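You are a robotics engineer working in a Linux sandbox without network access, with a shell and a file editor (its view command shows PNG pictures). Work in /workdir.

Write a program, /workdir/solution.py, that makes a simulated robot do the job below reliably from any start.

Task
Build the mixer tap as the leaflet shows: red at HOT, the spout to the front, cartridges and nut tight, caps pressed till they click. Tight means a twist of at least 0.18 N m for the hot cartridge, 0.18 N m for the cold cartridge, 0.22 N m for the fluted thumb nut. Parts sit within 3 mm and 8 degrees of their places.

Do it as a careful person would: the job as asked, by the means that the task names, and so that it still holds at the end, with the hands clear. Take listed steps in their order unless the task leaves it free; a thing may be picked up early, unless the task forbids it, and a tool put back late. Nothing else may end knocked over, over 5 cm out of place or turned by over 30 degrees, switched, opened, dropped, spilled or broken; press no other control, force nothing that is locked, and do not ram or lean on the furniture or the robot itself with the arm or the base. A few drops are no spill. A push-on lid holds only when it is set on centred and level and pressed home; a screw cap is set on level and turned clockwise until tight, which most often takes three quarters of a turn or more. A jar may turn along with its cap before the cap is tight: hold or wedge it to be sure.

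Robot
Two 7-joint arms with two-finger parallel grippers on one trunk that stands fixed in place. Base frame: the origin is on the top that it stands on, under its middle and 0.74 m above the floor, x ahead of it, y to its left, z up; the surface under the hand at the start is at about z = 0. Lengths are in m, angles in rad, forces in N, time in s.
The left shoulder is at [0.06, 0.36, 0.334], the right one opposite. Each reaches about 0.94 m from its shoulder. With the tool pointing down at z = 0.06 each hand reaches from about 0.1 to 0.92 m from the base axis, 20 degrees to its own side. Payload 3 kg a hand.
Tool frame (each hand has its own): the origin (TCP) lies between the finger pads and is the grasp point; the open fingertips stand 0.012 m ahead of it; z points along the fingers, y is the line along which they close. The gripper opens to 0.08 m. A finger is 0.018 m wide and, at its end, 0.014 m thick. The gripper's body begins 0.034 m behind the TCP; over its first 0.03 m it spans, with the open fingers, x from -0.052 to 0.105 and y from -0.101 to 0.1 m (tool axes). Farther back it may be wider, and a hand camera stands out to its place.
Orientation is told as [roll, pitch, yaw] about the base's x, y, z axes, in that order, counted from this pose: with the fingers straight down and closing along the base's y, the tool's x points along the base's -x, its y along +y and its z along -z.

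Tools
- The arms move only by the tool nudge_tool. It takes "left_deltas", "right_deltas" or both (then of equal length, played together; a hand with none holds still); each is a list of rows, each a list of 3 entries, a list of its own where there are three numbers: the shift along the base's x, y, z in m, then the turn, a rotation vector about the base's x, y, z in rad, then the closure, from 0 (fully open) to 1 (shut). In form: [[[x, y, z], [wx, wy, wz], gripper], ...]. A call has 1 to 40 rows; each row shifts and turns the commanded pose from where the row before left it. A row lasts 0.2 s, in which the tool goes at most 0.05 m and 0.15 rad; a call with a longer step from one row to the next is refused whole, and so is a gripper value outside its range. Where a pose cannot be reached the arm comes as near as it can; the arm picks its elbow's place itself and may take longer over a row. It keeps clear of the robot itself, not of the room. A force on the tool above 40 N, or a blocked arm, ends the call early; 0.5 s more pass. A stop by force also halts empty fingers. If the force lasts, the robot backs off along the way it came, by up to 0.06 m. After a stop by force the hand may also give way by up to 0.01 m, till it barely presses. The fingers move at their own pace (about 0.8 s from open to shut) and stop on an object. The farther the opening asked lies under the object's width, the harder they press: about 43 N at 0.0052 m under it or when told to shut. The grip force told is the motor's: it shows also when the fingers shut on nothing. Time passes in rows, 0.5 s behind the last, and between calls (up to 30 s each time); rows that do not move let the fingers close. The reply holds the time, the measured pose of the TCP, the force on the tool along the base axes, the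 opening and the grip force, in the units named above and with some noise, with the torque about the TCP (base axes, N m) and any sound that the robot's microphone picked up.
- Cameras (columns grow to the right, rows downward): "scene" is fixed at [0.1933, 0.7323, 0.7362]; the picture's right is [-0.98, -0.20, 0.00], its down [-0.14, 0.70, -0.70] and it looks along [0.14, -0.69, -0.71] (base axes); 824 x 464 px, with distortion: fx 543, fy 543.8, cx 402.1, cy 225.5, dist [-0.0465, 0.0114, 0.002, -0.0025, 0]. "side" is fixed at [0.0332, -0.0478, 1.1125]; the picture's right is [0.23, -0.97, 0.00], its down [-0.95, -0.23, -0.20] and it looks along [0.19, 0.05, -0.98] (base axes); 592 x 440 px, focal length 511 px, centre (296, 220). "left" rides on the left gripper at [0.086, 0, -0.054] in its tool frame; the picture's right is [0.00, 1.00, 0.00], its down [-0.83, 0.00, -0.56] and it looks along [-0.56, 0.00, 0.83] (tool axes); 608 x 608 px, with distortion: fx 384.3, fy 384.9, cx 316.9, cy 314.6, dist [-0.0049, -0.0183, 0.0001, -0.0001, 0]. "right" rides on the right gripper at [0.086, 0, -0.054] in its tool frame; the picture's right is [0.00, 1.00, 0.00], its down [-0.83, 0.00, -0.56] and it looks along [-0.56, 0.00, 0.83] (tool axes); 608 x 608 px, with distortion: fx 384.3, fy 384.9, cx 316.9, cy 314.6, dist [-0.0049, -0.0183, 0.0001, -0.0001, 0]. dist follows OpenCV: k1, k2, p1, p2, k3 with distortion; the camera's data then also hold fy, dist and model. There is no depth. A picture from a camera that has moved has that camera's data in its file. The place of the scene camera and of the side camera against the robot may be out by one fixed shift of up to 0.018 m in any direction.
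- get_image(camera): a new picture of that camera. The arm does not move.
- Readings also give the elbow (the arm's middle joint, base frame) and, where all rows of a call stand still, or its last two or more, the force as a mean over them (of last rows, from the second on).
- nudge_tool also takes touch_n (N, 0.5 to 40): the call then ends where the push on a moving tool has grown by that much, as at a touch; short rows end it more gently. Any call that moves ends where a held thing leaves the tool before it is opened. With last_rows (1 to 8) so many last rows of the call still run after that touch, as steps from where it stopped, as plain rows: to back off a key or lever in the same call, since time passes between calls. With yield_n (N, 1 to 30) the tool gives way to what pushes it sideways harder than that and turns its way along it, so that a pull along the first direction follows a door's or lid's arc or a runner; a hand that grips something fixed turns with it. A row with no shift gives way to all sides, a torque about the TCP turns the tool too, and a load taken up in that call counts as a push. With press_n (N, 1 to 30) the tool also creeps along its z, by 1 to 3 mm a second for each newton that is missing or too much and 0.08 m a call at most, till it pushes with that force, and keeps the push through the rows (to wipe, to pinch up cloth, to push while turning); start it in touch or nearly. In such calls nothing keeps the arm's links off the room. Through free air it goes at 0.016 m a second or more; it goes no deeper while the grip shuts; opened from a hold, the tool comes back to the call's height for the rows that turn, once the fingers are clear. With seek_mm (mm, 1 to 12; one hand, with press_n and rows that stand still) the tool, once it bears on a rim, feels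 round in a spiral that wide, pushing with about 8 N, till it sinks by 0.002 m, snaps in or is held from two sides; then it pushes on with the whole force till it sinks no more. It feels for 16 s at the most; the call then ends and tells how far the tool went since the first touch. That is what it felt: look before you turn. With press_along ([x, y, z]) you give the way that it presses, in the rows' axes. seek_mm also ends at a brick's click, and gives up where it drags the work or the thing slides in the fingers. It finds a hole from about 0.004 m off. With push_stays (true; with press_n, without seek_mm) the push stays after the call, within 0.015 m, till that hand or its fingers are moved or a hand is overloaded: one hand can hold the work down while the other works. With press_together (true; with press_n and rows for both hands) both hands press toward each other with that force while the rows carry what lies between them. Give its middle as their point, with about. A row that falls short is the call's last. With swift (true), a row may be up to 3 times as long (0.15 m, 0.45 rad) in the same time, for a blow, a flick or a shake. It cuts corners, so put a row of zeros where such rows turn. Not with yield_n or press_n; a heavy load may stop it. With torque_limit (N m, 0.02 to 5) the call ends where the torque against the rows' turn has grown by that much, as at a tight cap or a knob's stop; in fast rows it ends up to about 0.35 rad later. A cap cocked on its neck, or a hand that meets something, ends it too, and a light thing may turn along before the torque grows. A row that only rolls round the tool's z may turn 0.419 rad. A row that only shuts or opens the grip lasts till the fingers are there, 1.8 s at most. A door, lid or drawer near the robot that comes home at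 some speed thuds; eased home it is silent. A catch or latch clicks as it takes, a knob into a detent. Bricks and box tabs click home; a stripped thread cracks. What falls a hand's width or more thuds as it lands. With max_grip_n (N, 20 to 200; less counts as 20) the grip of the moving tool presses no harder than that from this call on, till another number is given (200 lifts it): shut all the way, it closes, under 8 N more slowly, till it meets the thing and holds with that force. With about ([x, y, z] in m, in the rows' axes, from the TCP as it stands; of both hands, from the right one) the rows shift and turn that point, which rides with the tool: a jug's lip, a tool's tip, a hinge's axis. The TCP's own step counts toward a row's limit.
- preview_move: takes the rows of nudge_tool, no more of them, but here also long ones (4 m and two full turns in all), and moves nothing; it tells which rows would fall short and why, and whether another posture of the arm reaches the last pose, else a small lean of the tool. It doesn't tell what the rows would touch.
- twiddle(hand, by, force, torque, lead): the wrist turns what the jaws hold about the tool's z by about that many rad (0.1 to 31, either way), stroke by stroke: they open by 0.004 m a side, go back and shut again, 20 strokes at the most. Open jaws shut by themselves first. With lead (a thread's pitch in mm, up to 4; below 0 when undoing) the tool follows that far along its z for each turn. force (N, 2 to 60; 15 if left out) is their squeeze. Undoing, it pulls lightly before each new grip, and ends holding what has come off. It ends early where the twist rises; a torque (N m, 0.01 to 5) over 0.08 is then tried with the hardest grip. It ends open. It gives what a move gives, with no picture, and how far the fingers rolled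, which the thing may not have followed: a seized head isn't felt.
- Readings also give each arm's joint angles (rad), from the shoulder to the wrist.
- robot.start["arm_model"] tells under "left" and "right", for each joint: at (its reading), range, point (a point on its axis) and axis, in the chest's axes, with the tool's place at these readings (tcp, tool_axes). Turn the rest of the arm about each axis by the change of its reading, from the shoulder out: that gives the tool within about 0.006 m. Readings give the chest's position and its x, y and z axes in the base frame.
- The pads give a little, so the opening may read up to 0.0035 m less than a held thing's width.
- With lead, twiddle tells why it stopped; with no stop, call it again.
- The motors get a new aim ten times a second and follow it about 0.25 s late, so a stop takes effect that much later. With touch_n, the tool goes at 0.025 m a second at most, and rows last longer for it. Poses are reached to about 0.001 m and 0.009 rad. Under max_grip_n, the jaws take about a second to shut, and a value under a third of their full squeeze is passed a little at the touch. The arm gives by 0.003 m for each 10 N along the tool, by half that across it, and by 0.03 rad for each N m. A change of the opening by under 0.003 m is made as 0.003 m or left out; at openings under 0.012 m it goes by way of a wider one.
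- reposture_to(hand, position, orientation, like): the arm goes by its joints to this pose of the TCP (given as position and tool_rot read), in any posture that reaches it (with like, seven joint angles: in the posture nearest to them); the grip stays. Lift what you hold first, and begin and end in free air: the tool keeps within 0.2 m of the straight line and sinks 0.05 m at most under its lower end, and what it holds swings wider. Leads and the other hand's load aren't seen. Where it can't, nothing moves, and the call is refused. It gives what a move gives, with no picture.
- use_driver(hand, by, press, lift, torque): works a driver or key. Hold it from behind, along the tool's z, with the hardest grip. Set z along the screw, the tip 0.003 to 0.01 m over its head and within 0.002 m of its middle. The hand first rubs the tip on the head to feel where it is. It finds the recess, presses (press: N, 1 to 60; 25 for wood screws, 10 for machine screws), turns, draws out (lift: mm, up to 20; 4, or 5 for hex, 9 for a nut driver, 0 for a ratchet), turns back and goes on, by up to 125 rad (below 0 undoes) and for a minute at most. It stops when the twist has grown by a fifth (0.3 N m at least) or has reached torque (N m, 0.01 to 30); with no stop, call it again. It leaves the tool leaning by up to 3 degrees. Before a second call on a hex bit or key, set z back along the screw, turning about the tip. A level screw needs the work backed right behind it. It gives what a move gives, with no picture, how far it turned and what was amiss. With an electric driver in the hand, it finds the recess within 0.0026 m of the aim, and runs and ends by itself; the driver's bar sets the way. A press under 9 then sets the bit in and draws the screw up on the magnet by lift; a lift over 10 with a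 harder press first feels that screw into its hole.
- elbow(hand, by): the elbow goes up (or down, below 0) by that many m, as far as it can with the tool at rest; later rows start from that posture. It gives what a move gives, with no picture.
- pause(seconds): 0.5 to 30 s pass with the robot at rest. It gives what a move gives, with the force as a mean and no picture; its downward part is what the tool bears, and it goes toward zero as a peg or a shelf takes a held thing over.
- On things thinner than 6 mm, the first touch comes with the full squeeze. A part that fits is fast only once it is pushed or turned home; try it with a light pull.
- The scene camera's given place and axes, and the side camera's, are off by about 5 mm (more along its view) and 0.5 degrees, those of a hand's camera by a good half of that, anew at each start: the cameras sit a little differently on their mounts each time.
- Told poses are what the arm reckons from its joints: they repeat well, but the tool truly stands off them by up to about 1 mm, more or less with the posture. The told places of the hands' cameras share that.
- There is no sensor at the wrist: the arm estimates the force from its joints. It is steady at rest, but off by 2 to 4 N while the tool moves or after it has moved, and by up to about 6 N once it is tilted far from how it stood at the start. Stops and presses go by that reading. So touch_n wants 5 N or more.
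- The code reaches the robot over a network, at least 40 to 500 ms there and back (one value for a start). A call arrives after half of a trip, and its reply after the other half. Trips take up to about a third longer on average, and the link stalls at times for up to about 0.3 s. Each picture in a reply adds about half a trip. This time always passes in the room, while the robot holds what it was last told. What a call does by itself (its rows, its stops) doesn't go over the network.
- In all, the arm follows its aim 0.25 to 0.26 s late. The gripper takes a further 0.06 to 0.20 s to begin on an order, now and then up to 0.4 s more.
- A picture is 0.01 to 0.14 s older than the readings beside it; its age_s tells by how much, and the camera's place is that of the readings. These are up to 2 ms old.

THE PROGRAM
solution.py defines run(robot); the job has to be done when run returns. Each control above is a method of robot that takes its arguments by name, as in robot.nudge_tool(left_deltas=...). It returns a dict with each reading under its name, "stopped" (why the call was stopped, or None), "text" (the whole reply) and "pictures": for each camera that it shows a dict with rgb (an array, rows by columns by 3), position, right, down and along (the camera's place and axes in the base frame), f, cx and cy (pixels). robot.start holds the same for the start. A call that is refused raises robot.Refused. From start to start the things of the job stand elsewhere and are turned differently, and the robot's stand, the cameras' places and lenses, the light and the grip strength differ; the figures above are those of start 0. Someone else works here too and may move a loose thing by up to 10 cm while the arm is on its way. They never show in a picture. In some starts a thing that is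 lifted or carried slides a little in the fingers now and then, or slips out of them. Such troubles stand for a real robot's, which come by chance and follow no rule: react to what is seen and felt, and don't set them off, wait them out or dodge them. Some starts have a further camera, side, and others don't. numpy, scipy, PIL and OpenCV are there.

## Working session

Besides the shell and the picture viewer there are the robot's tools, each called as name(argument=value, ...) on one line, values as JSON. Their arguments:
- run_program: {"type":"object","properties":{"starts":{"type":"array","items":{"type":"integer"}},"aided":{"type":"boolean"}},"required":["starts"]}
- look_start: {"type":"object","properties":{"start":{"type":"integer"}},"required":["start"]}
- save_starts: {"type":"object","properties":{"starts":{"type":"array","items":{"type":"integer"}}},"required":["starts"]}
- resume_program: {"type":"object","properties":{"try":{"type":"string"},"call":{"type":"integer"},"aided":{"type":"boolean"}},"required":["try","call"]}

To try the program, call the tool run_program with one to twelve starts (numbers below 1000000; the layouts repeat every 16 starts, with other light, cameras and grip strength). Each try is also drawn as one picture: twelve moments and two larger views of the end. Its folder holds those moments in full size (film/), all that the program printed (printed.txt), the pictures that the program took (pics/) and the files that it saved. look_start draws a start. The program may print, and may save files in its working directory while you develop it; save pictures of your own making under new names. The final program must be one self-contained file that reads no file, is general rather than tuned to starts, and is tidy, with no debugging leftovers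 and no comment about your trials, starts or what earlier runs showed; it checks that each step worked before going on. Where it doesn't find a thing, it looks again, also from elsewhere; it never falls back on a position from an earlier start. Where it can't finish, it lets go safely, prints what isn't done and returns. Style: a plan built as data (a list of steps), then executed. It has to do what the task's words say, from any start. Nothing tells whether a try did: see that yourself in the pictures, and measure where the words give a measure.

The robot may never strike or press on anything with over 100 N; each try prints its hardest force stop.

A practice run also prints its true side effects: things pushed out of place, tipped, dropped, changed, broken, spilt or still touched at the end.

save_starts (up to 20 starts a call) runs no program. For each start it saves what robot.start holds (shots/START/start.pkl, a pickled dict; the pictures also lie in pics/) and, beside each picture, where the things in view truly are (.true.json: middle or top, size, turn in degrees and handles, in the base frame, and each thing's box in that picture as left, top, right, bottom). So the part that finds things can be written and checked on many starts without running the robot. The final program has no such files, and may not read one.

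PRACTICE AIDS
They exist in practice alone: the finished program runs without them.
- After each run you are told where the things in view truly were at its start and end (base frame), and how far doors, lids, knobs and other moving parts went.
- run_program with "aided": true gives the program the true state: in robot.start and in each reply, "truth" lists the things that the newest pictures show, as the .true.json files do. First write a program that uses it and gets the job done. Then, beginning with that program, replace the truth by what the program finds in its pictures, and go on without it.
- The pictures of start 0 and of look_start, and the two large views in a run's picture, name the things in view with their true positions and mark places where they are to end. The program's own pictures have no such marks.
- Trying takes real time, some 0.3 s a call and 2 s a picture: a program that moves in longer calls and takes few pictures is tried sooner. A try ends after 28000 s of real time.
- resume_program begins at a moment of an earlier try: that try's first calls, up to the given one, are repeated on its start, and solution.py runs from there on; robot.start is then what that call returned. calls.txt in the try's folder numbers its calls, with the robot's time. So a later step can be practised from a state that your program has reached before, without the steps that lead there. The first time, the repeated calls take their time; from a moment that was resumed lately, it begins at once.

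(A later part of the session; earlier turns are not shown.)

```bash
cd /workdir && cat src/00_head.py src/10_geom.py src/40_room.py src/50_arm.py
```

```text
"""Builds the mixer tap on its board, part by part, in the leaflet's order."""
import re
from collections import Counter
from contextlib import suppress
from copy import copy
from dataclasses import dataclass, field, replace
from functools import cached_property, lru_cache
from itertools import chain, islice, product, takewhile
from typing import Callable

import cv2
import numpy as np
from numpy.linalg import norm
from scipy.ndimage import maximum_filter
from scipy.optimize import least_squares
from scipy.spatial.transform import Rotation

MM = 0.001
UP = np.array([0.0, 0.0, 1.0])
FINGERS_DOWN = np.diag([-1.0, 1.0, -1.0])

# The robot
JOINT_MARGINS = np.array([0.3, 0.3, 0.3, 0.15, 0.3, 0.2, 0.4])
LINK_RADIUS = 0.065
FULL_OPENING = 0.08
FINGERTIPS = 0.012  # how far they stand ahead of the grasp point
CAMERA_AT = np.array([0.086, 0.0, -0.054])
CAMERA_ALONG = np.array([-0.5625, 0.0, 0.8268])
TRAVEL_HEIGHT = 0.16
LOOK_HEIGHT = 0.055
CARRY_GAP = 0.012
NEAR_FALL, FAR_FALL = 0.06, 0.22  # how far from where it fell a part is looked for
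LEANS = (0, 0.2, 0.35, 0.5, 0.65, 0.8, 0.92)
STEEP_LEANS = (-0.55, -0.45, -0.35, -0.2, *LEANS, 1.05, 1.15)
STRAIGHT_DOWN = (0.5, 0.35, 0.65, 0.8, 0.2, 0.95)  # leans of the hand for looking, the best first
SLANTING = (0.05, 0.2, 0.35, 0.5)

# The board, in its own frame: x away from the robot, y toward HOT
LABEL_AT = (-39 * MM, 78 * MM, 14.1 * MM)
LABEL_HALF = (6.95 * MM, 21.93 * MM)
SEATS = {'hot': (0.0, 78 * MM), 'cold': (0.0, -78 * MM), 'middle': (0.0, 0.0)}
SEAT_PROFILES = {'hot': ((15, 45.4), (10.8, 50.4)), 'cold': ((15, 45.4), (10.8, 50.4)),
                 'middle': ((17, 40), (8.8, 82), (4, 93.6))}  # radius and top of each step, in mm
BOARD_STRIPS = ((-38, -123.5, -38, 123.5, 11, 14), (44, -123.5, 44, 123.5, 11, 14), (3, -89.5, 3, 89.5, 45, 14),
                (-38, -123.5, 44, -123.5, 11, 14), (-38, 123.5, 44, 123.5, 11, 14), (0, -84, 0, 84, 30, 24),
                (-18, 0, -18, 102, 12, 24), (18, 0, 18, 102, 12, 24))  # two ends, radius and top, in mm
BOARD_HALF = (55 * MM, 136 * MM)
RACK_TOP = 16 * MM
LEAFLET_SLOPE = np.radians(60)
LEAFLET_TOP = 0.275


class Trouble(Exception):
    """A step did not go as it should; it may be tried again."""


class Dropped(Trouble):
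    """A part has left the hand."""


class Unseated(Trouble):
    """The part that the step before has set on a seat has to be set there anew."""


# ---------------------------------------------------------------- geometry

def turn(axis, angle):
    """Rotation matrices about a unit axis, one for each angle."""
    k = np.cross(np.eye(3), axis)
    angle = np.asarray(angle, float)[..., None, None]
    return np.eye(3) + np.sin(angle) * k + (1 - np.cos(angle)) * (k @ k)


def apply(rotation, vector):
    return (rotation @ np.asarray(vector)[..., None])[..., 0]


def wrap(angle, period=2 * np.pi):
    return (angle + period / 2) % period - period / 2


def heading(angle):
    return np.stack([np.cos(angle), np.sin(angle)], -1)


def circle(count):
    """Points evenly round the level unit circle."""
    return np.c_[heading(np.arange(count) * 2 * np.pi / count), np.zeros(count)]


def unit(vectors):
    return vectors / (norm(vectors, axis=-1, keepdims=True) + 1e-9)


def dot(a, b):
    return np.sum(a * b, -1, keepdims=True)


def bearing(vector):
    return float(np.arctan2(vector[1], vector[0]))


def point(xy, z):
    return np.array([xy[0], xy[1], z], float)


def grid(*axes):
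    """All combinations of the axes' values, one to a row."""
    return np.stack(np.meshgrid(*axes, indexing='ij'), -1).reshape(-1, len(axes))


def span(reach, step):
    count = int(round(reach / step))
    return np.arange(-count, count + 1) * step


def attitude(yaw, lean=0.0):
    """The tool's axes. A lean tips the hand's body away from its camera, with the jaws level."""
    return turn(UP, yaw) @ turn([0, 1, 0], lean) @ FINGERS_DOWN


@dataclass(frozen=True)
class Pose:
    at: np.ndarray
    yaw: float
    lean: float = 0.0

    @property
    def axes(self):
        return attitude(self.yaw, self.lean)

    def moved(self, shift):
        return replace(self, at=self.at + shift)

    def level(self, z):
        return replace(self, at=point(self.at, z))


def difference(at, axes, goal):
    """The shift and the turn that lead from a place and axes to a pose."""
    return goal.at - at, Rotation.from_matrix(goal.axes @ axes.T).as_rotvec()


def angle_about(axis, u, v):
    return np.arctan2(np.cross(u, v) @ axis, np.sum(u * v, -1) - (u @ axis) * (v @ axis))


def angles_for_dot(axis, u, v, wanted):
    """The two turns of u about the axis after which u.v has the wanted value."""
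    middle = angle_about(axis, u, v)
    size = norm(np.cross(u, axis), axis=-1) * norm(np.cross(v, axis), axis=-1)
    cosine = (wanted - (u @ axis) * (v @ axis)) / (size + 1e-12)
    offset = np.arccos(np.where(abs(cosine) <= 1, cosine, np.nan))
    return middle - offset, middle + offset


class Chain:
    """Forward and inverse kinematics of one arm, in the base frame."""

    def __init__(self, model, chest, chest_axes):
        axes = np.array(chest_axes).T
        self.at = np.array(model['at'])
        self.low, self.high = np.array(model['range']).T
        self.points = np.array(model['point']) @ axes.T + chest
        self.axes = np.array(model['axis']) @ axes.T
        self.axes /= norm(self.axes, axis=1)[:, None]
        self.tcp = axes @ model['tcp'] + chest
        self.tool = Rotation.from_matrix(axes @ np.array(model['tool_axes']).T).as_matrix()
        self.shoulder = self.points[1]
        self.backward = np.ones(7)
        self.backward[4] = np.sign(self.axes[4] @ (self.points[3] - self.points[5]))
        self.backward[6] = np.sign(self.axes[6] @ (self.points[6] - self.tcp))

    def forward(self, joints):
        """The tool's place and axes, and each joint's place and axis."""
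        rotation = np.eye(3)
        place = self.points[0] + np.zeros(joints.shape[:-1] + (3,))
        places, axes = [], []
        for i, following in enumerate([*self.points[1:], self.tcp]):
            rotation = rotation @ turn(self.axes[i], joints[..., i] - self.at[i])
            places.append(place)
            axes.append(rotation @ self.axes[i])
            place = place + rotation @ (following - self.points[i])
        return place, rotation @ self.tool, np.stack(places, -2), np.stack(axes, -2)

    def inverse(self, pose, samples=160):
        """The postures that reach a pose, found by sweeping the last joint."""
        a, (_, shoulder, _, elbow, _, wrist, flange) = self.axes, self.points
        d7 = np.linspace(self.low[6], self.high[6], samples) - self.at[6]
        r7 = pose.axes @ self.tool.T
        r6 = r7 @ turn(a[6], -d7)
        back = shoulder - (pose.at + r7 @ (flange - self.tcp) + r6 @ (wrist - flange))
        upper, lower = shoulder - elbow, wrist - elbow
        found = []
        for d4 in angles_for_dot(a[3], lower, upper, (upper @ upper + lower @ lower - np.sum(back ** 2, -1)) / 2):
            from_forearm = apply(turn(a[3], -d4), upper) - lower
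            from_hand = apply(r6.swapaxes(1, 2), back)
            for d6 in angles_for_dot(a[5], from_hand, a[4], from_forearm @ a[4]):
                d5 = angle_about(a[4], apply(turn(a[5], d6), from_hand), from_forearm)
                r3 = r6 @ turn(a[5], -d6) @ turn(a[4], -d5) @ turn(a[3], -d4)
                for d2 in angles_for_dot(a[1], a[2], a[0], r3 @ a[2] @ a[0]):
                    d1 = angle_about(a[0], turn(a[1], d2) @ a[2], r3 @ a[2])
                    d3 = angle_about(a[2], a[3], turn(a[1], -d2) @ turn(a[0], -d1) @ r3 @ a[3])
                    found.append(np.stack([d1, d2, d3, d4, d5, d6, d7], -1))
        middle = (self.low + self.high) / 2
        joints = wrap(np.vstack(found) + self.at - middle) + middle
        return joints[np.all((joints > self.low) & (joints < self.high), 1)]

    def strain(self, joints):
        """How awkward postures are: twisted out of the arm's plane, or near the joints' ends."""
        margin = np.minimum(joints - self.low, self.high - joints)
        near_end = np.clip(1 - margin / JOINT_MARGINS, 0, None) ** 2
        twist = abs(joints[..., 2]) + 0.5 * abs(joints[..., 4])
        return twist + 3 * near_end.sum(-1) + 3 * np.clip(0.6 - joints[..., 3], 0, None)

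    def links(self, joints):
        """Centres of balls of LINK_RADIUS that enclose the arm from the shoulder to the hand."""
        _, _, p, a = self.forward(joints)
        p, a = np.moveaxis(p, -2, 0), np.moveaxis(a * self.backward[:, None], -2, 0)
        balls = [p[1] + side * a[1] for side in (-0.06, 0, 0.06)]
        balls += [p[1] + share * (p[2] - p[1]) for share in (0.3, 0.6, 0.85)]
        balls += [p[3] + side * a[3] for side in (-0.055, 0, 0.055)]
        balls += [p[5] + back * a[4] for back in (0.3, 0.22)]
        balls += [p[5] + back * a[4] + side * a[5] for back in (0.11, 0) for side in (-0.05, 0.05)]
        balls += [p[6] + along * a[6] for along in (0.085, 0.15)]
        return np.stack(balls, -2)


# ---------------------------------------------------------------- keeping clear

def finger_boxes(opening):
    """Boxes (x, x, y, y, z, z in the tool frame) that enclose the two fingers."""
    sections = ((9, 14, -10, 12), (11, 24, -20, -10), (12, 34, -34, -20))
    return [(-half * MM, half * MM, *sorted((side * opening / 2, side * (opening / 2 + thick * MM))),
             back * MM, front * MM) for side in (1, -1) for half, thick, back, front in sections]


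HAND_BOXES = MM * np.array([
    (-21, 21, -101, 101, -50, -34), (-30, 30, -101, 101, -100, -48), (-52, -20, -30, 30, -110, -44),
    (70, 106, -25, 25, -95, -38), (20, 80, -12, 12, -110, -60), (-46, 46, -46, 46, -165, -100)])


def box_surface(box, spacing):
    lines = [np.linspace(low, high, int(np.ceil((high - low) / spacing)) + 1) for low, high in np.reshape(box, (3, 2))]
    points = grid(*lines)
    return points[np.any((points == points[0]) | (points == points[-1]), 1)]


@lru_cache(None)
def hand_surface(opening, spacing):
    """Points on the outside of the hand, in the tool frame."""
    boxes = [(box, 0.7 * spacing) for box in finger_boxes(opening)] + [(HAND_BOXES[0], spacing)]
    boxes += [(box, 1.6 * spacing) for box in HAND_BOXES[1:]]
    return np.vstack([box_surface(*box) for box in boxes])


def hand_at(pose, opening):
    return hand_surface(round(opening, 3), 6 * MM) @ pose.axes.T + pose.at


def post(xy, radius, top, end=None):
    """An upright solid on the table, round or drawn out to a second point, as one row of numbers."""
    return [*xy[:2], *(xy if end is None else end)[:2], radius, top]


def offsets_from_posts(points, posts):
    """How far points (..., n, 3) lie beside and above each of some solids (m, 6)."""
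    posts = np.reshape(posts, (-1, 6))
    way = posts[:, 2:4] - posts[:, :2]
    dx, dy = points[..., :1] - posts[:, 0], points[..., 1:2] - posts[:, 1]
    share = np.clip((dx * way[:, 0] + dy * way[:, 1]) / (np.sum(way ** 2, 1) + 1e-12), 0, 1)
    return np.hypot(dx - share * way[:, 0], dy - share * way[:, 1]) - posts[:, 4], points[..., 2:] - posts[:, 5]


def gap_to_posts(points, posts):
    """The least distance between points and solids; below 0 where they overlap."""
    aside, above = offsets_from_posts(points, posts)
    return np.where((aside > 0) & (above > 0), np.hypot(aside, above), np.maximum(aside, above)).min((-1, -2), initial=1)


def trunk_posts(shoulders):
    """The parts of the robot that stand fixed on the table: the pole, its mount and the arms' feet."""
    posts = [post((-0.01, 0), 0.035, 2.0), post((-0.04, 0), 0.05, 0.1, (0.002, 0))]
    for x, y, _ in shoulders:
        posts += [post((x, y), 0.075, 0.3), post((x, y), 0.09, 0.125), post((x, y), 0.1, 0.07, (x - 0.1, y))]
    return posts


@dataclass
class Room:
    """What is known of the table and of everything on it."""
    sides: tuple
    leaflet: np.ndarray
    shoulders: list = field(default_factory=list)
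    board: Board = None
    parts: list = field(default_factory=list)
    racks: list = field(default_factory=list)
    fitted: dict = field(default_factory=dict)
    mirages: list = field(default_factory=list)
    doubtful: list = field(default_factory=list)
    lost_near: np.ndarray = None
    fell_near: np.ndarray = None

    def settle_round(self, board):
        self.board = board
        self.sides = (min(board.xy[1] - 0.7, -0.5), max(board.xy[1] + 0.7, 0.5))
        self.leaflet = board.xy + [[0.13, -0.6], [0.13, 0.6]]

    def posts(self, without=()):
        things = self.parts + self.racks + list(self.fitted.values())
        return [solid for thing in things + [self.board] * bool(self.board) if thing not in without for solid in thing.posts()]

    def discounted(self, views, kind, share):
        """Views in which to look for a part of this kind: known things count by that share, its like not at all."""
        things = self.parts + list(self.fitted.values())
        labels = [post(ends[0], LABEL_HALF[0] + MM, LABEL_AT[2], ends[1]) for ends in
                  (self.board.place(np.multiply(LABEL_AT, [1, side, 1]) + [[0, -0.018, 0], [0, 0.018, 0]]) for side in (1, -1))]
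        chrome = [solid for solid in self.board.posts() if solid[5] > LABEL_AT[2]]
        known = labels + chrome + [solid for thing in things + self.mirages for solid in thing.posts()]
        like = [solid for thing in things if thing.kind is kind for solid in thing.posts()]
        return [view.veiled(known, share).veiled(like, 0) for view in views]

    def gap_to_furniture(self, points):
        """The least distance of points from the walls and from the leaflet on its stand."""
        x, y, z = np.moveaxis(points, -1, 0)
        walls = np.minimum(np.minimum(y - self.sides[0], self.sides[1] - y), 0.83 - x)
        length = norm(self.leaflet[1] - self.leaflet[0])
        way, (dx, dy) = (self.leaflet[1] - self.leaflet[0]) / length, np.moveaxis(points[..., :2] - self.leaflet[0], -1, 0)
        along, before = dx * way[0] + dy * way[1], dy * way[0] - dx * way[1]
        face = (before - 0.004) * np.sin(LEAFLET_SLOPE) + z * np.cos(LEAFLET_SLOPE)
        beside = np.maximum(-along, along - length) - 0.01
        return np.minimum(walls, np.maximum(np.maximum(face, beside), z - LEAFLET_TOP)).min(-1)

    def gap(self, points, without=()):
        posts = np.reshape(self.posts(without), (-1, 6))
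        low, high = (f(points.reshape(-1, 3), 0) for f in (np.min, np.max))
        beside = np.maximum(np.minimum(posts[:, :2], posts[:, 2:4]) - high[:2], low[:2] - np.maximum(posts[:, :2], posts[:, 2:4]))
        near = (beside.max(1) - posts[:, 4] < 0.04) & (posts[:, 5] > low[2] - 0.04)
        return np.minimum(np.minimum(gap_to_posts(points, posts[near]), self.gap_to_furniture(points)), 0.04)

    def heights_over(self, points, margin):
        """For sets of points (k, n, 3), how far each set is above the table and the things within a margin of it."""
        posts = np.array(self.posts())
< truncated lines 344-413 >
...k.robot.start
        self.link, self.room, self.side = link, room, side
        self.chain = Chain(start['arm_model'][side], np.array(start['chest position']), start['chest axes'])
        self.other = None
        self.mount = np.zeros(6)
        self.board = None
        self.hold = None
        self.way = None
        self.rests = {}
        self.opening = FULL_OPENING
        self.take_measured_pose()

    def read(self, name):
        return np.array(self.link.readings[f'{self.side}_{name}'])

    def measured_axes(self):
        return Rotation.from_euler('xyz', self.read('tool_rot')).as_matrix() @ FINGERS_DOWN

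    def take_measured_pose(self):
        _, lean, yaw = self.read('tool_rot')
        self.pose = Pose(self.read('position'), yaw, lean)
        self.axes = self.measured_axes()

    def foot_height(self):
        return self.hold.foot_at(self.read('position'), self.measured_axes())[2]

    def bearing_to(self, xy):
        return bearing(xy[:2] - self.chain.shoulder[:2])

    # -- what is clear

    def gap_to_robot(self, hand, links, other_joints):
        """The least distance from the fixed parts of the robot, its shoulders and its other arm."""
        trunk = trunk_posts(self.room.shoulders)
        tcp, axes, _, _ = self.other.chain.forward(other_joints)
        others = np.vstack([self.other.chain.links(other_joints),
                            tcp + np.array([[0, 0.05, -0.05], [0, -0.05, -0.05]]) @ axes.T])
        return np.min([
            gap_to_posts(hand, trunk),
            gap_to_posts(links[..., 6:, :], trunk[:2]) - LINK_RADIUS,
            norm(hand[..., None, :] - links[..., None, :5, :], axis=-1).min((-1, -2)) - LINK_RADIUS,
            norm(hand[..., None, :] - others, axis=-1).min((-1, -2)) - LINK_RADIUS - 0.025,
            norm(links[..., None, :] - others, axis=-1).min((-1, -2)) - 2 * LINK_RADIUS - 0.025], 0)

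    def gap_of_wrist(self, joints):
        """For each posture, how far the wrist keeps above the table and from the things on it."""
        wrist = self.chain.links(joints)[..., -6:-1, :]
        return np.minimum(gap_to_posts(wrist, self.room.posts()), wrist[..., 2].min(-1)) - LINK_RADIUS

    def gaps(self, joints, other_joints=None):
        """For each posture, how far the arm and its load keep from the room and from the robot."""
        tcp, axes, _, _ = self.chain.forward(joints)
        surface = np.vstack([hand_surface(0.06, 0.022)] + ([self.hold.surface] if self.hold else []))
        hand = surface @ axes.swapaxes(-1, -2) + tcp[..., None, :]
        links = self.chain.links(joints)
        room = np.min([self.room.gap(hand), hand[..., 2].min(-1), self.gap_of_wrist(joints),
                       self.room.gap_to_furniture(links[..., 3:, :]) - LINK_RADIUS], 0)
        return room, self.gap_to_robot(hand, links, self.other.read('joint angles') if other_joints is None else other_joints)

    def posture(self, pose):
        """The easiest posture with the elbow up that reaches a pose, and its strain; (None, inf) without one."""
        joints = self.chain.inverse(pose)
        if len(joints):
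            links = self.chain.links(joints)
            free = (links[:, 7, 2] > 0.38) & (abs(joints[:, 2]) < 0.8) & (abs(joints[:, 4]) < 1.5)
            free &= self.room.gap_to_furniture(links[:, 3:]) > LINK_RADIUS + 0.01
            strain = np.where(free, self.chain.strain(joints), np.inf)
            if strain.min() < 6:
                return joints[strain.argmin()], strain.min()
        return None, np.inf

    # -- straight moves

    def row(self, shift=(0, 0, 0), spin=(0, 0, 0)):
        return [[float(v) for v in shift], [float(v) for v in spin], float(1 - self.opening / FULL_OPENING)]

    def rows(self, start, axes, goal, step):
        shift, spin = difference(start, axes, goal)
        count = int(max(1, np.ceil(norm(shift) / step), np.ceil(norm(spin) / 0.14)))
        return [self.row(shift / count, spin / count)] * count

    def nudge(self, rows, **options):
        return self.move('nudge_tool', **{f'{self.side}_deltas': rows}, **options)

    def move(self, name, **arguments):
        """Makes one call that moves this arm, and notes where a stop has left it."""
        reply = self.link.call(name, **arguments)
        if 'now the measured one' in reply['text']:
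            self.take_measured_pose()
        if self.hold and (self.read('grip_force') < 8 or self.read('width') < self.hold.narrowest()):
            self.take_measured_pose()
            name, self.hold, self.room.fell_near = self.hold.kind.name, None, self.pose.at
            raise Dropped(f'the {name} slipped out of the {self.side} hand')
        return reply

    def can_glide(self, *poses):
        starts = [(self.pose.at, self.axes)] + [(pose.at, pose.axes) for pose in poses]
        rows = [self.row(*difference(*start, goal)) for start, goal in zip(starts, poses)]
        return 'fall short' not in self.link.call('preview_move', **{f'{self.side}_deltas': rows})['text']

    def glide(self, goal, step=0.04, **options):
        """Goes to a pose in a straight line. False where a touch or a limit ended the move early."""
        start = self.pose
        way = goal.at - start.at
        rows = self.rows(start.at, self.axes, goal, max(step, norm(way) / 39))
        reply = self.nudge(rows, **options)
        if "on the row's line" in reply['text']:
            share = (self.read('position') - start.at) @ way / (way @ way)
            self.pose = Pose(start.at + share * way, start.yaw + share * wrap(goal.yaw - start.yaw),
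                             start.lean + share * (goal.lean - start.lean))
        elif reply['stopped'] or 'out of reach' in reply['text']:
            self.take_measured_pose()
            return False
        else:
            self.pose = goal
        self.axes = self.pose.axes
        return self.pose is goal

    def feel(self, goal, force=6, step=3 * MM):
        """Goes gently to a pose until it meets that force. True where it got there."""
        return self.glide(goal, step, touch_n=force)

    def set_opening(self, opening, grip=200):
        if opening != self.opening:
            self.opening = opening
            self.nudge([self.row()], max_grip_n=grip)

    def leave(self):
        """Goes up into free air, by the way that it came down if it is still on it."""
        way, self.way = self.way, None
        if way:
            self.glide(self.pose.level(max(self.pose.at[2], min(way.gate.at[2], way.pose.at[2] + LOOK_HEIGHT))), 0.02)
            self.glide(replace(way.gate, yaw=self.pose.yaw, lean=self.pose.lean))
        elif self.pose.at[2] < TRAVEL_HEIGHT - 2 * MM:
            self.glide(self.pose.level(TRAVEL_HEIGHT), 0.02)

    # -- carrying

    def low_ways(self, goal):
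        """Chains of poses to over a goal, each only as high as the hand and its load need; the lowest first."""
        here, line, spin = self.pose, (goal.at - self.pose.at)[:2], wrap(goal.yaw - self.pose.yaw)
        surface = np.vstack([hand_surface(round(float(self.read('width')), 2), 0.013), self.hold.surface])
        ways = []
        for bow, spin in product((0, -0.06, 0.06, -0.13, 0.13), (spin, spin - 2 * np.pi * np.sign(spin))):
            shares = np.linspace(0, 1, int(np.clip(max((norm(line) + abs(bow)) / 0.015, abs(spin) / 0.12), 6, 36)))
            xy = here.at[:2] + np.outer(shares, line) + np.outer(np.sin(np.pi * shares ** 1.5), bow * heading(bearing(line) + np.pi / 2))
            yaws, leans = here.yaw + shares * spin, here.lean + shares * (goal.lean - here.lean)
            points = surface @ attitude(yaws, leans).swapaxes(1, 2) + np.c_[xy, 0 * shares][:, None]
            needed = maximum_filter(CARRY_GAP - self.room.heights_over(points, CARRY_GAP), 3)
            covered = np.r_[0, np.cumsum(norm(np.diff(xy, axis=0), axis=1))] + 0.05 * abs(spin) * shares
            z = np.max(needed - 2 * abs(covered - covered[:, None]), 1)
            z[0], z[-1] = max(z[0], here.at[2]), max(z[-1], goal.at[2])
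            ways.append((z.mean() * covered[-1], [Pose(*entry) for entry in zip(np.c_[xy, z], yaws, leans)]))
        return [poses for _, poses in sorted(ways, key=lambda way: way[0])]

    def can_follow(self, poses):
        """Whether the arm can follow a chain of poses with ease, clear of the robot and the furniture."""
        postures, strains = zip(*(self.posture(poses[i]) for i in np.linspace(0, len(poses) - 1, 9).astype(int)))
        if max(strains) > min(6, max(2, strains[0] + 0.7, strains[-1] + 0.7)):
            return False
        postures = np.array(postures)
        if abs(np.diff(postures, axis=0)).max() > 1.3:
            return False
        between = np.linspace(postures[:-1], postures[1:], 4, axis=1).reshape(-1, 7)
        hands = np.array([hand_surface(0.06, 0.022) @ pose.axes.T + pose.at for pose in poses])
        return all(gap.min() > min(0.015, gap[0] - MM, gap[-1] - MM)
                   for gap in (self.gaps(between)[1], self.room.gap_to_furniture(hands)))

    def carry(self, *goals):
        """Carries the load slowly and low to a pose, from which the arm reaches the further ones. False without a move."""
        for poses in islice(filter(self.can_follow, self.low_ways(goals[0])), 3):
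            if self.can_glide(*poses, *goals):
                starts = [(self.pose.at, self.axes)] + [(pose.at, pose.axes) for pose in poses]
                rows = [row for start, pose in zip(starts, poses + [goals[0]]) for row in self.rows(*start, pose, 0.02)]
                self.way = None
                for first in range(0, len(rows), 40):
                    reply = self.nudge(rows[first:first + 40])
                    if reply['stopped'] or 'out of reach' in reply['text']:
                        self.take_measured_pose()
                        if 'left the tool' in reply['text']:  # it only gave in the grip, and is still held
                            return self.carry(*goals)
                        raise Trouble(f'the {self.side} arm was stopped on its way')
                self.pose, self.axes = goals[0], goals[0].axes
                return True
        return False

    # -- moves through free air

    def routes(self, goal):
        """Lists of poses that end at the goal, the more direct ones first."""
        here = self.pose
        middle = Pose((here.at + goal.at) / 2, here.yaw + wrap(goal.yaw - here.yaw) / 2, (here.lean + goal.lean) / 2)
        yield [goal]
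        for rise in (0.03, 0.1):
            yield [middle.moved(rise * UP), goal]
        outward = self.bearing_to(middle.at)
        ahead = Pose(point(self.chain.shoulder[:2] + 0.42 * heading(outward), 0.32), outward)
        high_here, high_goal = (pose.level(max(pose.at[2], 0.32)) for pose in (here, goal))
        yield from ([ahead, goal], [high_here, high_goal, goal], [high_here, ahead, goal], [ahead, high_goal, goal],
                    [high_here, ahead, high_goal, goal], [self.rest_pose(), goal])

    def checked(self, route):
        """The postures along a route if it is clear all the way, else None."""
        postures = [self.read('joint angles')] + [self.posture(pose)[0] for pose in route]
        if any(joints is None for joints in postures):
            return None
        for start, end in zip(postures, postures[1:]):
            for gap, wanted in zip(self.gaps(np.linspace(start, end, 25)), (0.015, 0.025)):
                if gap.min() < min(wanted, gap[0] - MM, gap[-1] - MM):
                    return None
        return postures[1:]

    def travel(self, goal):
        """Goes through free air to a pose, by the first route that is clear and that the arm accepts."""
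        for attempt in range(4):
            checked = ((route, self.checked(route)) for route in islice(self.routes(goal), attempt, None))
            legs = next((zip(route, postures) for route, postures in checked if postures), None)
            if legs and all(self.swing(*leg) for leg in legs):
                return
            higher = self.pose.moved(0.08 * UP)
            if not legs and not (higher.at[2] < 0.42 and self.can_glide(higher) and self.glide(higher)):
                break
        raise Trouble(f'the {self.side} arm finds no clear way')

    def swing(self, pose, joints):
        """Goes to a pose by the joints, or in a straight line where the arm refuses that. False without a move."""
        try:
            reply = self.move('reposture_to', hand=self.side, position=pose.at.tolist(), like=joints.tolist(),
                              orientation=[0.0, float(pose.lean), float(wrap(pose.yaw))])
        except Dropped:
            raise
        except Trouble:
            near = abs(joints - self.read('joint angles')).max() < 1.2
            return near and self.can_glide(pose) and self.glide(pose)
        if reply['stopped']:
            raise Trouble(f'the {self.side} arm was stopped on its way')
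        self.pose, self.axes = pose, pose.axes
        return True

    def rest_pose(self):
        """High up, and turned away from the other arm as far as there is room."""
        shoulder = self.chain.shoulder
        room = min(abs(side - shoulder[1]) for side in self.room.sides if side * shoulder[1] > 0)
        yaw = np.sign(shoulder[1]) * np.arcsin(np.clip((room - 0.2) / 0.38, 0, 0.7))
        return Pose(shoulder + point(0.38 * heading(yaw), 0.32), yaw)

    def resting_joints(self):
        pose = self.rest_pose()
        if pose.yaw not in self.rests:
            self.rests[pose.yaw] = self.posture(pose)[0]
        return self.rests[pose.yaw]

    def rest(self):
        if norm(self.pose.at - self.rest_pose().at) > 0.02:
            self.travel(self.rest_pose())

    # -- looking

    def look(self):
        picture = self.link.call('get_image', camera=self.side)['pictures'][self.side]
        return View(picture, self.mount, float(self.read('width')))

    def viewpoint(self, target, distance, turns, leans):
        """The easiest of these attitudes from which the camera can be aimed at a point, or None."""
        best, least = None, np.inf
        for rank, (yaw, lean) in enumerate(grid(self.bearing_to(target) + np.array(turns), leans)):
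            if 0.15 * rank < least:
                pose = Pose(target - attitude(yaw, lean) @ (CAMERA_AT + distance * CAMERA_ALONG), yaw, lean)
                joints, strain = self.posture(pose)
                if strain + 0.15 * rank < least and min(self.gaps(joints)) > 0.025:
                    best, least = pose, strain + 0.15 * rank
        return best

    def look_at(self, target, distance, yaw=0.0, leans=STRAIGHT_DOWN):
        """A list with one view of a point, or an empty one where the camera cannot be brought there."""
        self.other.rest()
        pose = self.viewpoint(target, distance, yaw + np.array([0, -0.3, 0.3, -0.7, 0.7]), leans)
        if pose is None:
            return []
        try:
            self.travel(pose)
        except Trouble:
            return []
        return [self.look()]
```

```bash
cd /workdir && cat src/60_grasp.py
```

```text
# ---------------------------------------------------------------- choosing how to take and to set down

@dataclass(frozen=True)
class Hold:
    """How a part sits between the jaws."""
    kind: Kind
    foot: np.ndarray    # in the tool frame
    lean: float         # the lean of the tool at which the part is upright, or as nearly so as it can be set down
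    twist: float        # the part's yaw less the tool's
    across: float       # its size between the jaws
    surface: np.ndarray  # points on it, in the tool frame
    loose: bool = False  # only good for putting it aside
    fallen: Fallen = None  # a part that is not held upright, in the tool frame

    def pose(self, foot, yaw):
        """The pose of the tool that has the part upright at this place with this yaw."""
        return Pose(foot - attitude(yaw - self.twist, self.lean) @ self.foot, yaw - self.twist, self.lean)

    def foot_at(self, tcp, axes):
        return tcp + axes @ self.foot

    def openings(self):
        return [min(0.078, self.across + 2 * clear * MM) for clear in (10, 4)]

    def narrowest(self):
        return 0.6 * min(self.across, (self.kind.squashed or self.kind.width) * MM)

    def fits(self, width):
        """Whether the jaws are as far apart as they should be in this hold."""
        if self.loose:
            return self.narrowest() < width < self.across + 4 * MM
        kind = self.kind
        return (kind.squashed or kind.width) - 3 < width / MM < kind.width + (4.5 if kind.flats else 3)


def upright_holds(part, loose):
    """The ways to take an upright part, each as a cost, a pose and a hold; those with the fingers straight down first."""
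    kind = part.kind
    by_spokes, between_spokes = kind.limbs > 1 and loose, kind.limbs > 1 and not loose
    count = 4 if kind.limbs and not loose else kind.flats or (12 if kind.limbs == 1 else 24)
    across = 62 * MM if by_spokes else 2 * kind.radius * MM
    for lean in LEANS:
        sine, cosine = np.sin(lean), np.cos(lean)
        tips = max(kind.tips, 1.8 - part.foot[2] / MM)
        if kind.height < 6 and tips > kind.tips and 0 < lean < (np.inf if kind.squashed and not loose else 0.6):
            continue  # the fingertips' edges would slant up over so thin a ring, and their corners push a soft one aside
        if between_spokes and lean:
            if lean < 0.5:
                continue  # the fingertips would wedge on a spoke; leaned farther, their corners fit between two
            tips = 5.5
        foot = -MM * np.array([max(0, 12 * sine - 9 * cosine), 0, tips + 12 * cosine + 9 * sine]) @ attitude(0, lean)
        for twist in (np.arange(count) + 0.5 * (kind.limbs and not by_spokes)) * 2 * np.pi / count:
            hold = Hold(kind, foot, lean, twist, across, kind.footprint(twist) @ attitude(0, lean) + foot, by_spokes)
            yield 2.5 * lean, hold.pose(part.foot, part.yaw), hold


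def contact_points(part, jaws):
    """The points at which jaws that close along this line meet a part, and its size between them."""
    kind = part.kind
    points = np.vstack([MM * (radius * circle(48) + z * UP) for radius, low, high in (kind.drum, *kind.brass)
                        for z in np.linspace(low, high, 8)]) @ part.axes.T + part.foot
    along = points @ jaws
    touching = (along > along.max() - 0.5 * MM) | (along < along.min() + 0.5 * MM)
    return points[touching], 62 * MM if kind.limbs > 1 else np.ptp(along)


def set_down(part, pose, across, righting):
    """The hold in which a fallen part, taken at this pose, comes nearest to upright on the table; and the tilt it keeps."""
    held = part.moved(-pose.at @ pose.axes, pose.axes.T)
    surface, axes = held.foot + part.kind.hull() @ held.axes.T, held.axes
    hand = hand_surface(0.06, 0.022)
    best = None
    for lean in [pose.lean] + righting * list(np.arange(STEEP_LEANS[0], STEEP_LEANS[-1] + 0.01, 0.05)):
        turned = attitude(0, lean)
        lowest = (surface @ turned[2]).min()
        tilt = np.arccos(np.clip(turned[2] @ axes[:, 2], -1, 1))
        fall = MM + lowest - (hand @ turned[2]).min()  # what it falls when the hand is as low as it goes
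        if best is None or (tilt < best[1] - 0.04 and fall < (0 if tilt > 1.2 else 3 * MM)):
            foot = point(turned @ held.middle, lowest) @ turned
            best = Hold(part.kind, foot, lean, bearing(turned @ axes[:, 0]), across, surface, True, held), tilt
    return best


def fallen_grasp(part, room, yaw, lean):
    """The best place for the jaws on a fallen part at one attitude: its cost, the pose and the size between the jaws."""
    axes = attitude(yaw, lean)
    contacts, across = contact_points(part, axes[:, 1])
    hand = hand_surface(round(min(0.078, across + 0.008), 3), 0.012) @ axes.T
    places = part.middle + grid(span(0.024, 1.5 * MM), [0], span(0.024, 1.5 * MM)) @ axes.T
    x, _, z = np.moveaxis((contacts - places[:, None]) @ axes, -1, 0)
    covered = np.mean((abs(x) < 8 * MM) & (abs(z - MM) < 10 * MM), 1)
    costs = 2 * (1 - covered / covered.max()) + 20 * norm(places - part.middle - 3 * MM * part.axes[:, 2], axis=1)
    possible = (covered > 0.25 * covered.max()) & (places[:, 2] + hand[:, 2].min() > 1.2 * MM)
    order = np.flatnonzero(possible)[np.argsort(costs[possible])]
    for some in np.split(order, range(12, len(order), 12)) if len(order) else ():
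        gaps = room.gap(hand + places[some, None])
        if gaps.max() > MM:
            costs = costs[some] + np.where(gaps > MM, np.clip(1 - gaps / (4 * MM), 0, 1), np.inf)
            return costs.min(), Pose(places[some[costs.argmin()]], yaw, lean), across
    return None


def fallen_holds(part, room):
    """The ways to take a fallen part, the best first: across its axis, so that leaning the hand stands it up; or anyhow."""
    steps = np.arange(24)
    across_axis = steps % (4 if part.tilt < 0.2 else 12) == 0
    yaws = bearing(part.axes[:, 2]) + steps * np.pi / 12
    for righting, attitudes in ((True, grid(yaws[across_axis], STEEP_LEANS)), (False, grid(yaws[~across_axis], LEANS))):
        found = []
        for cost, pose, across in filter(None, (fallen_grasp(part, room, *some) for some in attitudes)):
            hold, tilt = set_down(part, pose, across, righting)
            cost += 8 * max(0, tilt - 0.05) + 5 * (tilt > 1.73) if righting else 10 + 50 * across
            found.append((cost + 0.5 * abs(pose.lean) + 0.3 * abs(hold.lean), pose, hold))
        yield from sorted(found, key=lambda entry: entry[0])


def passed_round(part):
    """What the open jaws need not be checked against, since they pass round it."""
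    return [] if part.kind.limbs or isinstance(part, Fallen) else [part]


@dataclass(frozen=True)
class Approach:
    """A way down to a pose: the arm, the pose, the place in free air from which it comes, and the jaws' opening."""
    arm: Arm
    pose: Pose
    gate: Pose
    opening: float
    joints: np.ndarray
    cost: float


def approach(arm, pose, openings, without=(), above=0.0):
    """The way straight down to a pose from at least that far above it, or None where there is none."""
    if hand_at(pose, openings[0])[:, 2].min() < 0.8 * MM:
        return None
    for penalty, opening in enumerate(openings):
        gap = arm.room.gap(hand_at(pose, opening), without)
        if gap > 3 * MM:
            break
    joints, strain = arm.posture(pose) if gap > 0.8 * MM else (None, 0)
    if joints is None:
        return None
    resting = arm.other.resting_joints()
    robot_gap = arm.gaps(joints, resting)[1]
    if robot_gap < -0.01 or arm.gap_of_wrist(joints) < 0:
        return None
    for out, behind in ((0, arm), (0.04, arm), (0.04, arm.other), (0.08, arm), (0.08, arm.other)):
        gate = pose.level(max(TRAVEL_HEIGHT, pose.at[2] + above)).moved(point(out * heading(behind.bearing_to(pose.at)), 0))
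        high, high_strain = arm.posture(gate)
        if high is not None and abs(high - joints).max() < 1 and min(arm.gaps(high, resting)) > 0.018:
            tight = np.clip(1 - gap / 0.006, 0, 1) + 3 * np.clip(1 - robot_gap / 0.03, 0, 2)
            return Approach(arm, pose, gate, opening, joints, (strain + high_strain) / 2 + tight + 0.3 * penalty + 10 * out)
    return None


@dataclass(frozen=True)
class Goal:
    """Where a part is to go. Heights are those of its foot."""
    spot: Callable      # its place on the table or the board, as a given arm finds it
    entry: float        # the top of what it has to pass over
    caught: float       # the highest at which it may be let go
    home: float
    yaws: np.ndarray
    push: float = 0     # the force that it needs to stay

    def foot(self, arm, z):
        return point(self.spot(arm), z)


def cheapest(approaches, extra):
    """The approach with the least cost, with an extra cost added to each; or None."""
    return min(filter(None, approaches), key=lambda way: way.cost + extra(way), default=None)


def delivery(arm, hold, goal, refused):
    """The best way to bring a held part to its goal, as low as the hand can go; or None."""
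    for z in np.linspace(goal.home, goal.caught - 0.7 * MM, 4):
        poses = [hold.pose(goal.foot(arm, z), yaw) for yaw in goal.yaws]
        best = cheapest((approach(arm, pose, hold.openings()[1:], above=goal.entry + 0.025 - z)
                         for pose in poses if not like_any(arm, pose, refused)),
                        lambda way: 0.1 * abs(way.joints[6] - arm.read('joint angles')[6]))
        if best:
            return replace(best, cost=best.cost + 0.3 * (z - goal.home) / (goal.caught - goal.home))
    return None


def like_any(arm, pose, refused):
    return any(old.arm is arm and norm(old.pose.at - pose.at) < 0.02 and abs(old.pose.lean - pose.lean) < 0.1
               and abs(wrap(old.pose.yaw - pose.yaw)) < 0.4 for old in refused)


def choose_grasp(arms, part, goal, refused):
    """The best approach and hold by which a part can be taken and, if there is a goal, brought to it."""
    @lru_cache(None)
    def delivery_cost(arm, lean, twist):
        found = delivery(arm, replace(hold, twist=twist), goal, refused)
        return found.cost if found else np.inf

    best, least = (None, None), np.inf
    period = part.kind.limbs and 2 * np.pi / part.kind.limbs
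    holds = fallen_holds(part, arms[0].room) if isinstance(part, Fallen) else upright_holds(part, loose=goal is None)
    for own_cost, pose, hold in takewhile(lambda entry: entry[0] < least, holds):
        for switching, arm in enumerate(arms):
            cost = own_cost + 0.4 * switching
            if cost < least and not like_any(arm, pose, refused):
                found = approach(arm, pose, hold.openings(), passed_round(part))
                if found and cost + found.cost < least:
                    twist = round(wrap(hold.twist, period), 3) if period else 0
                    cost += found.cost + (delivery_cost(arm, hold.lean, twist) if goal else 0)
                    if cost < least:
                        best, least = (found, hold), cost
    return best
```

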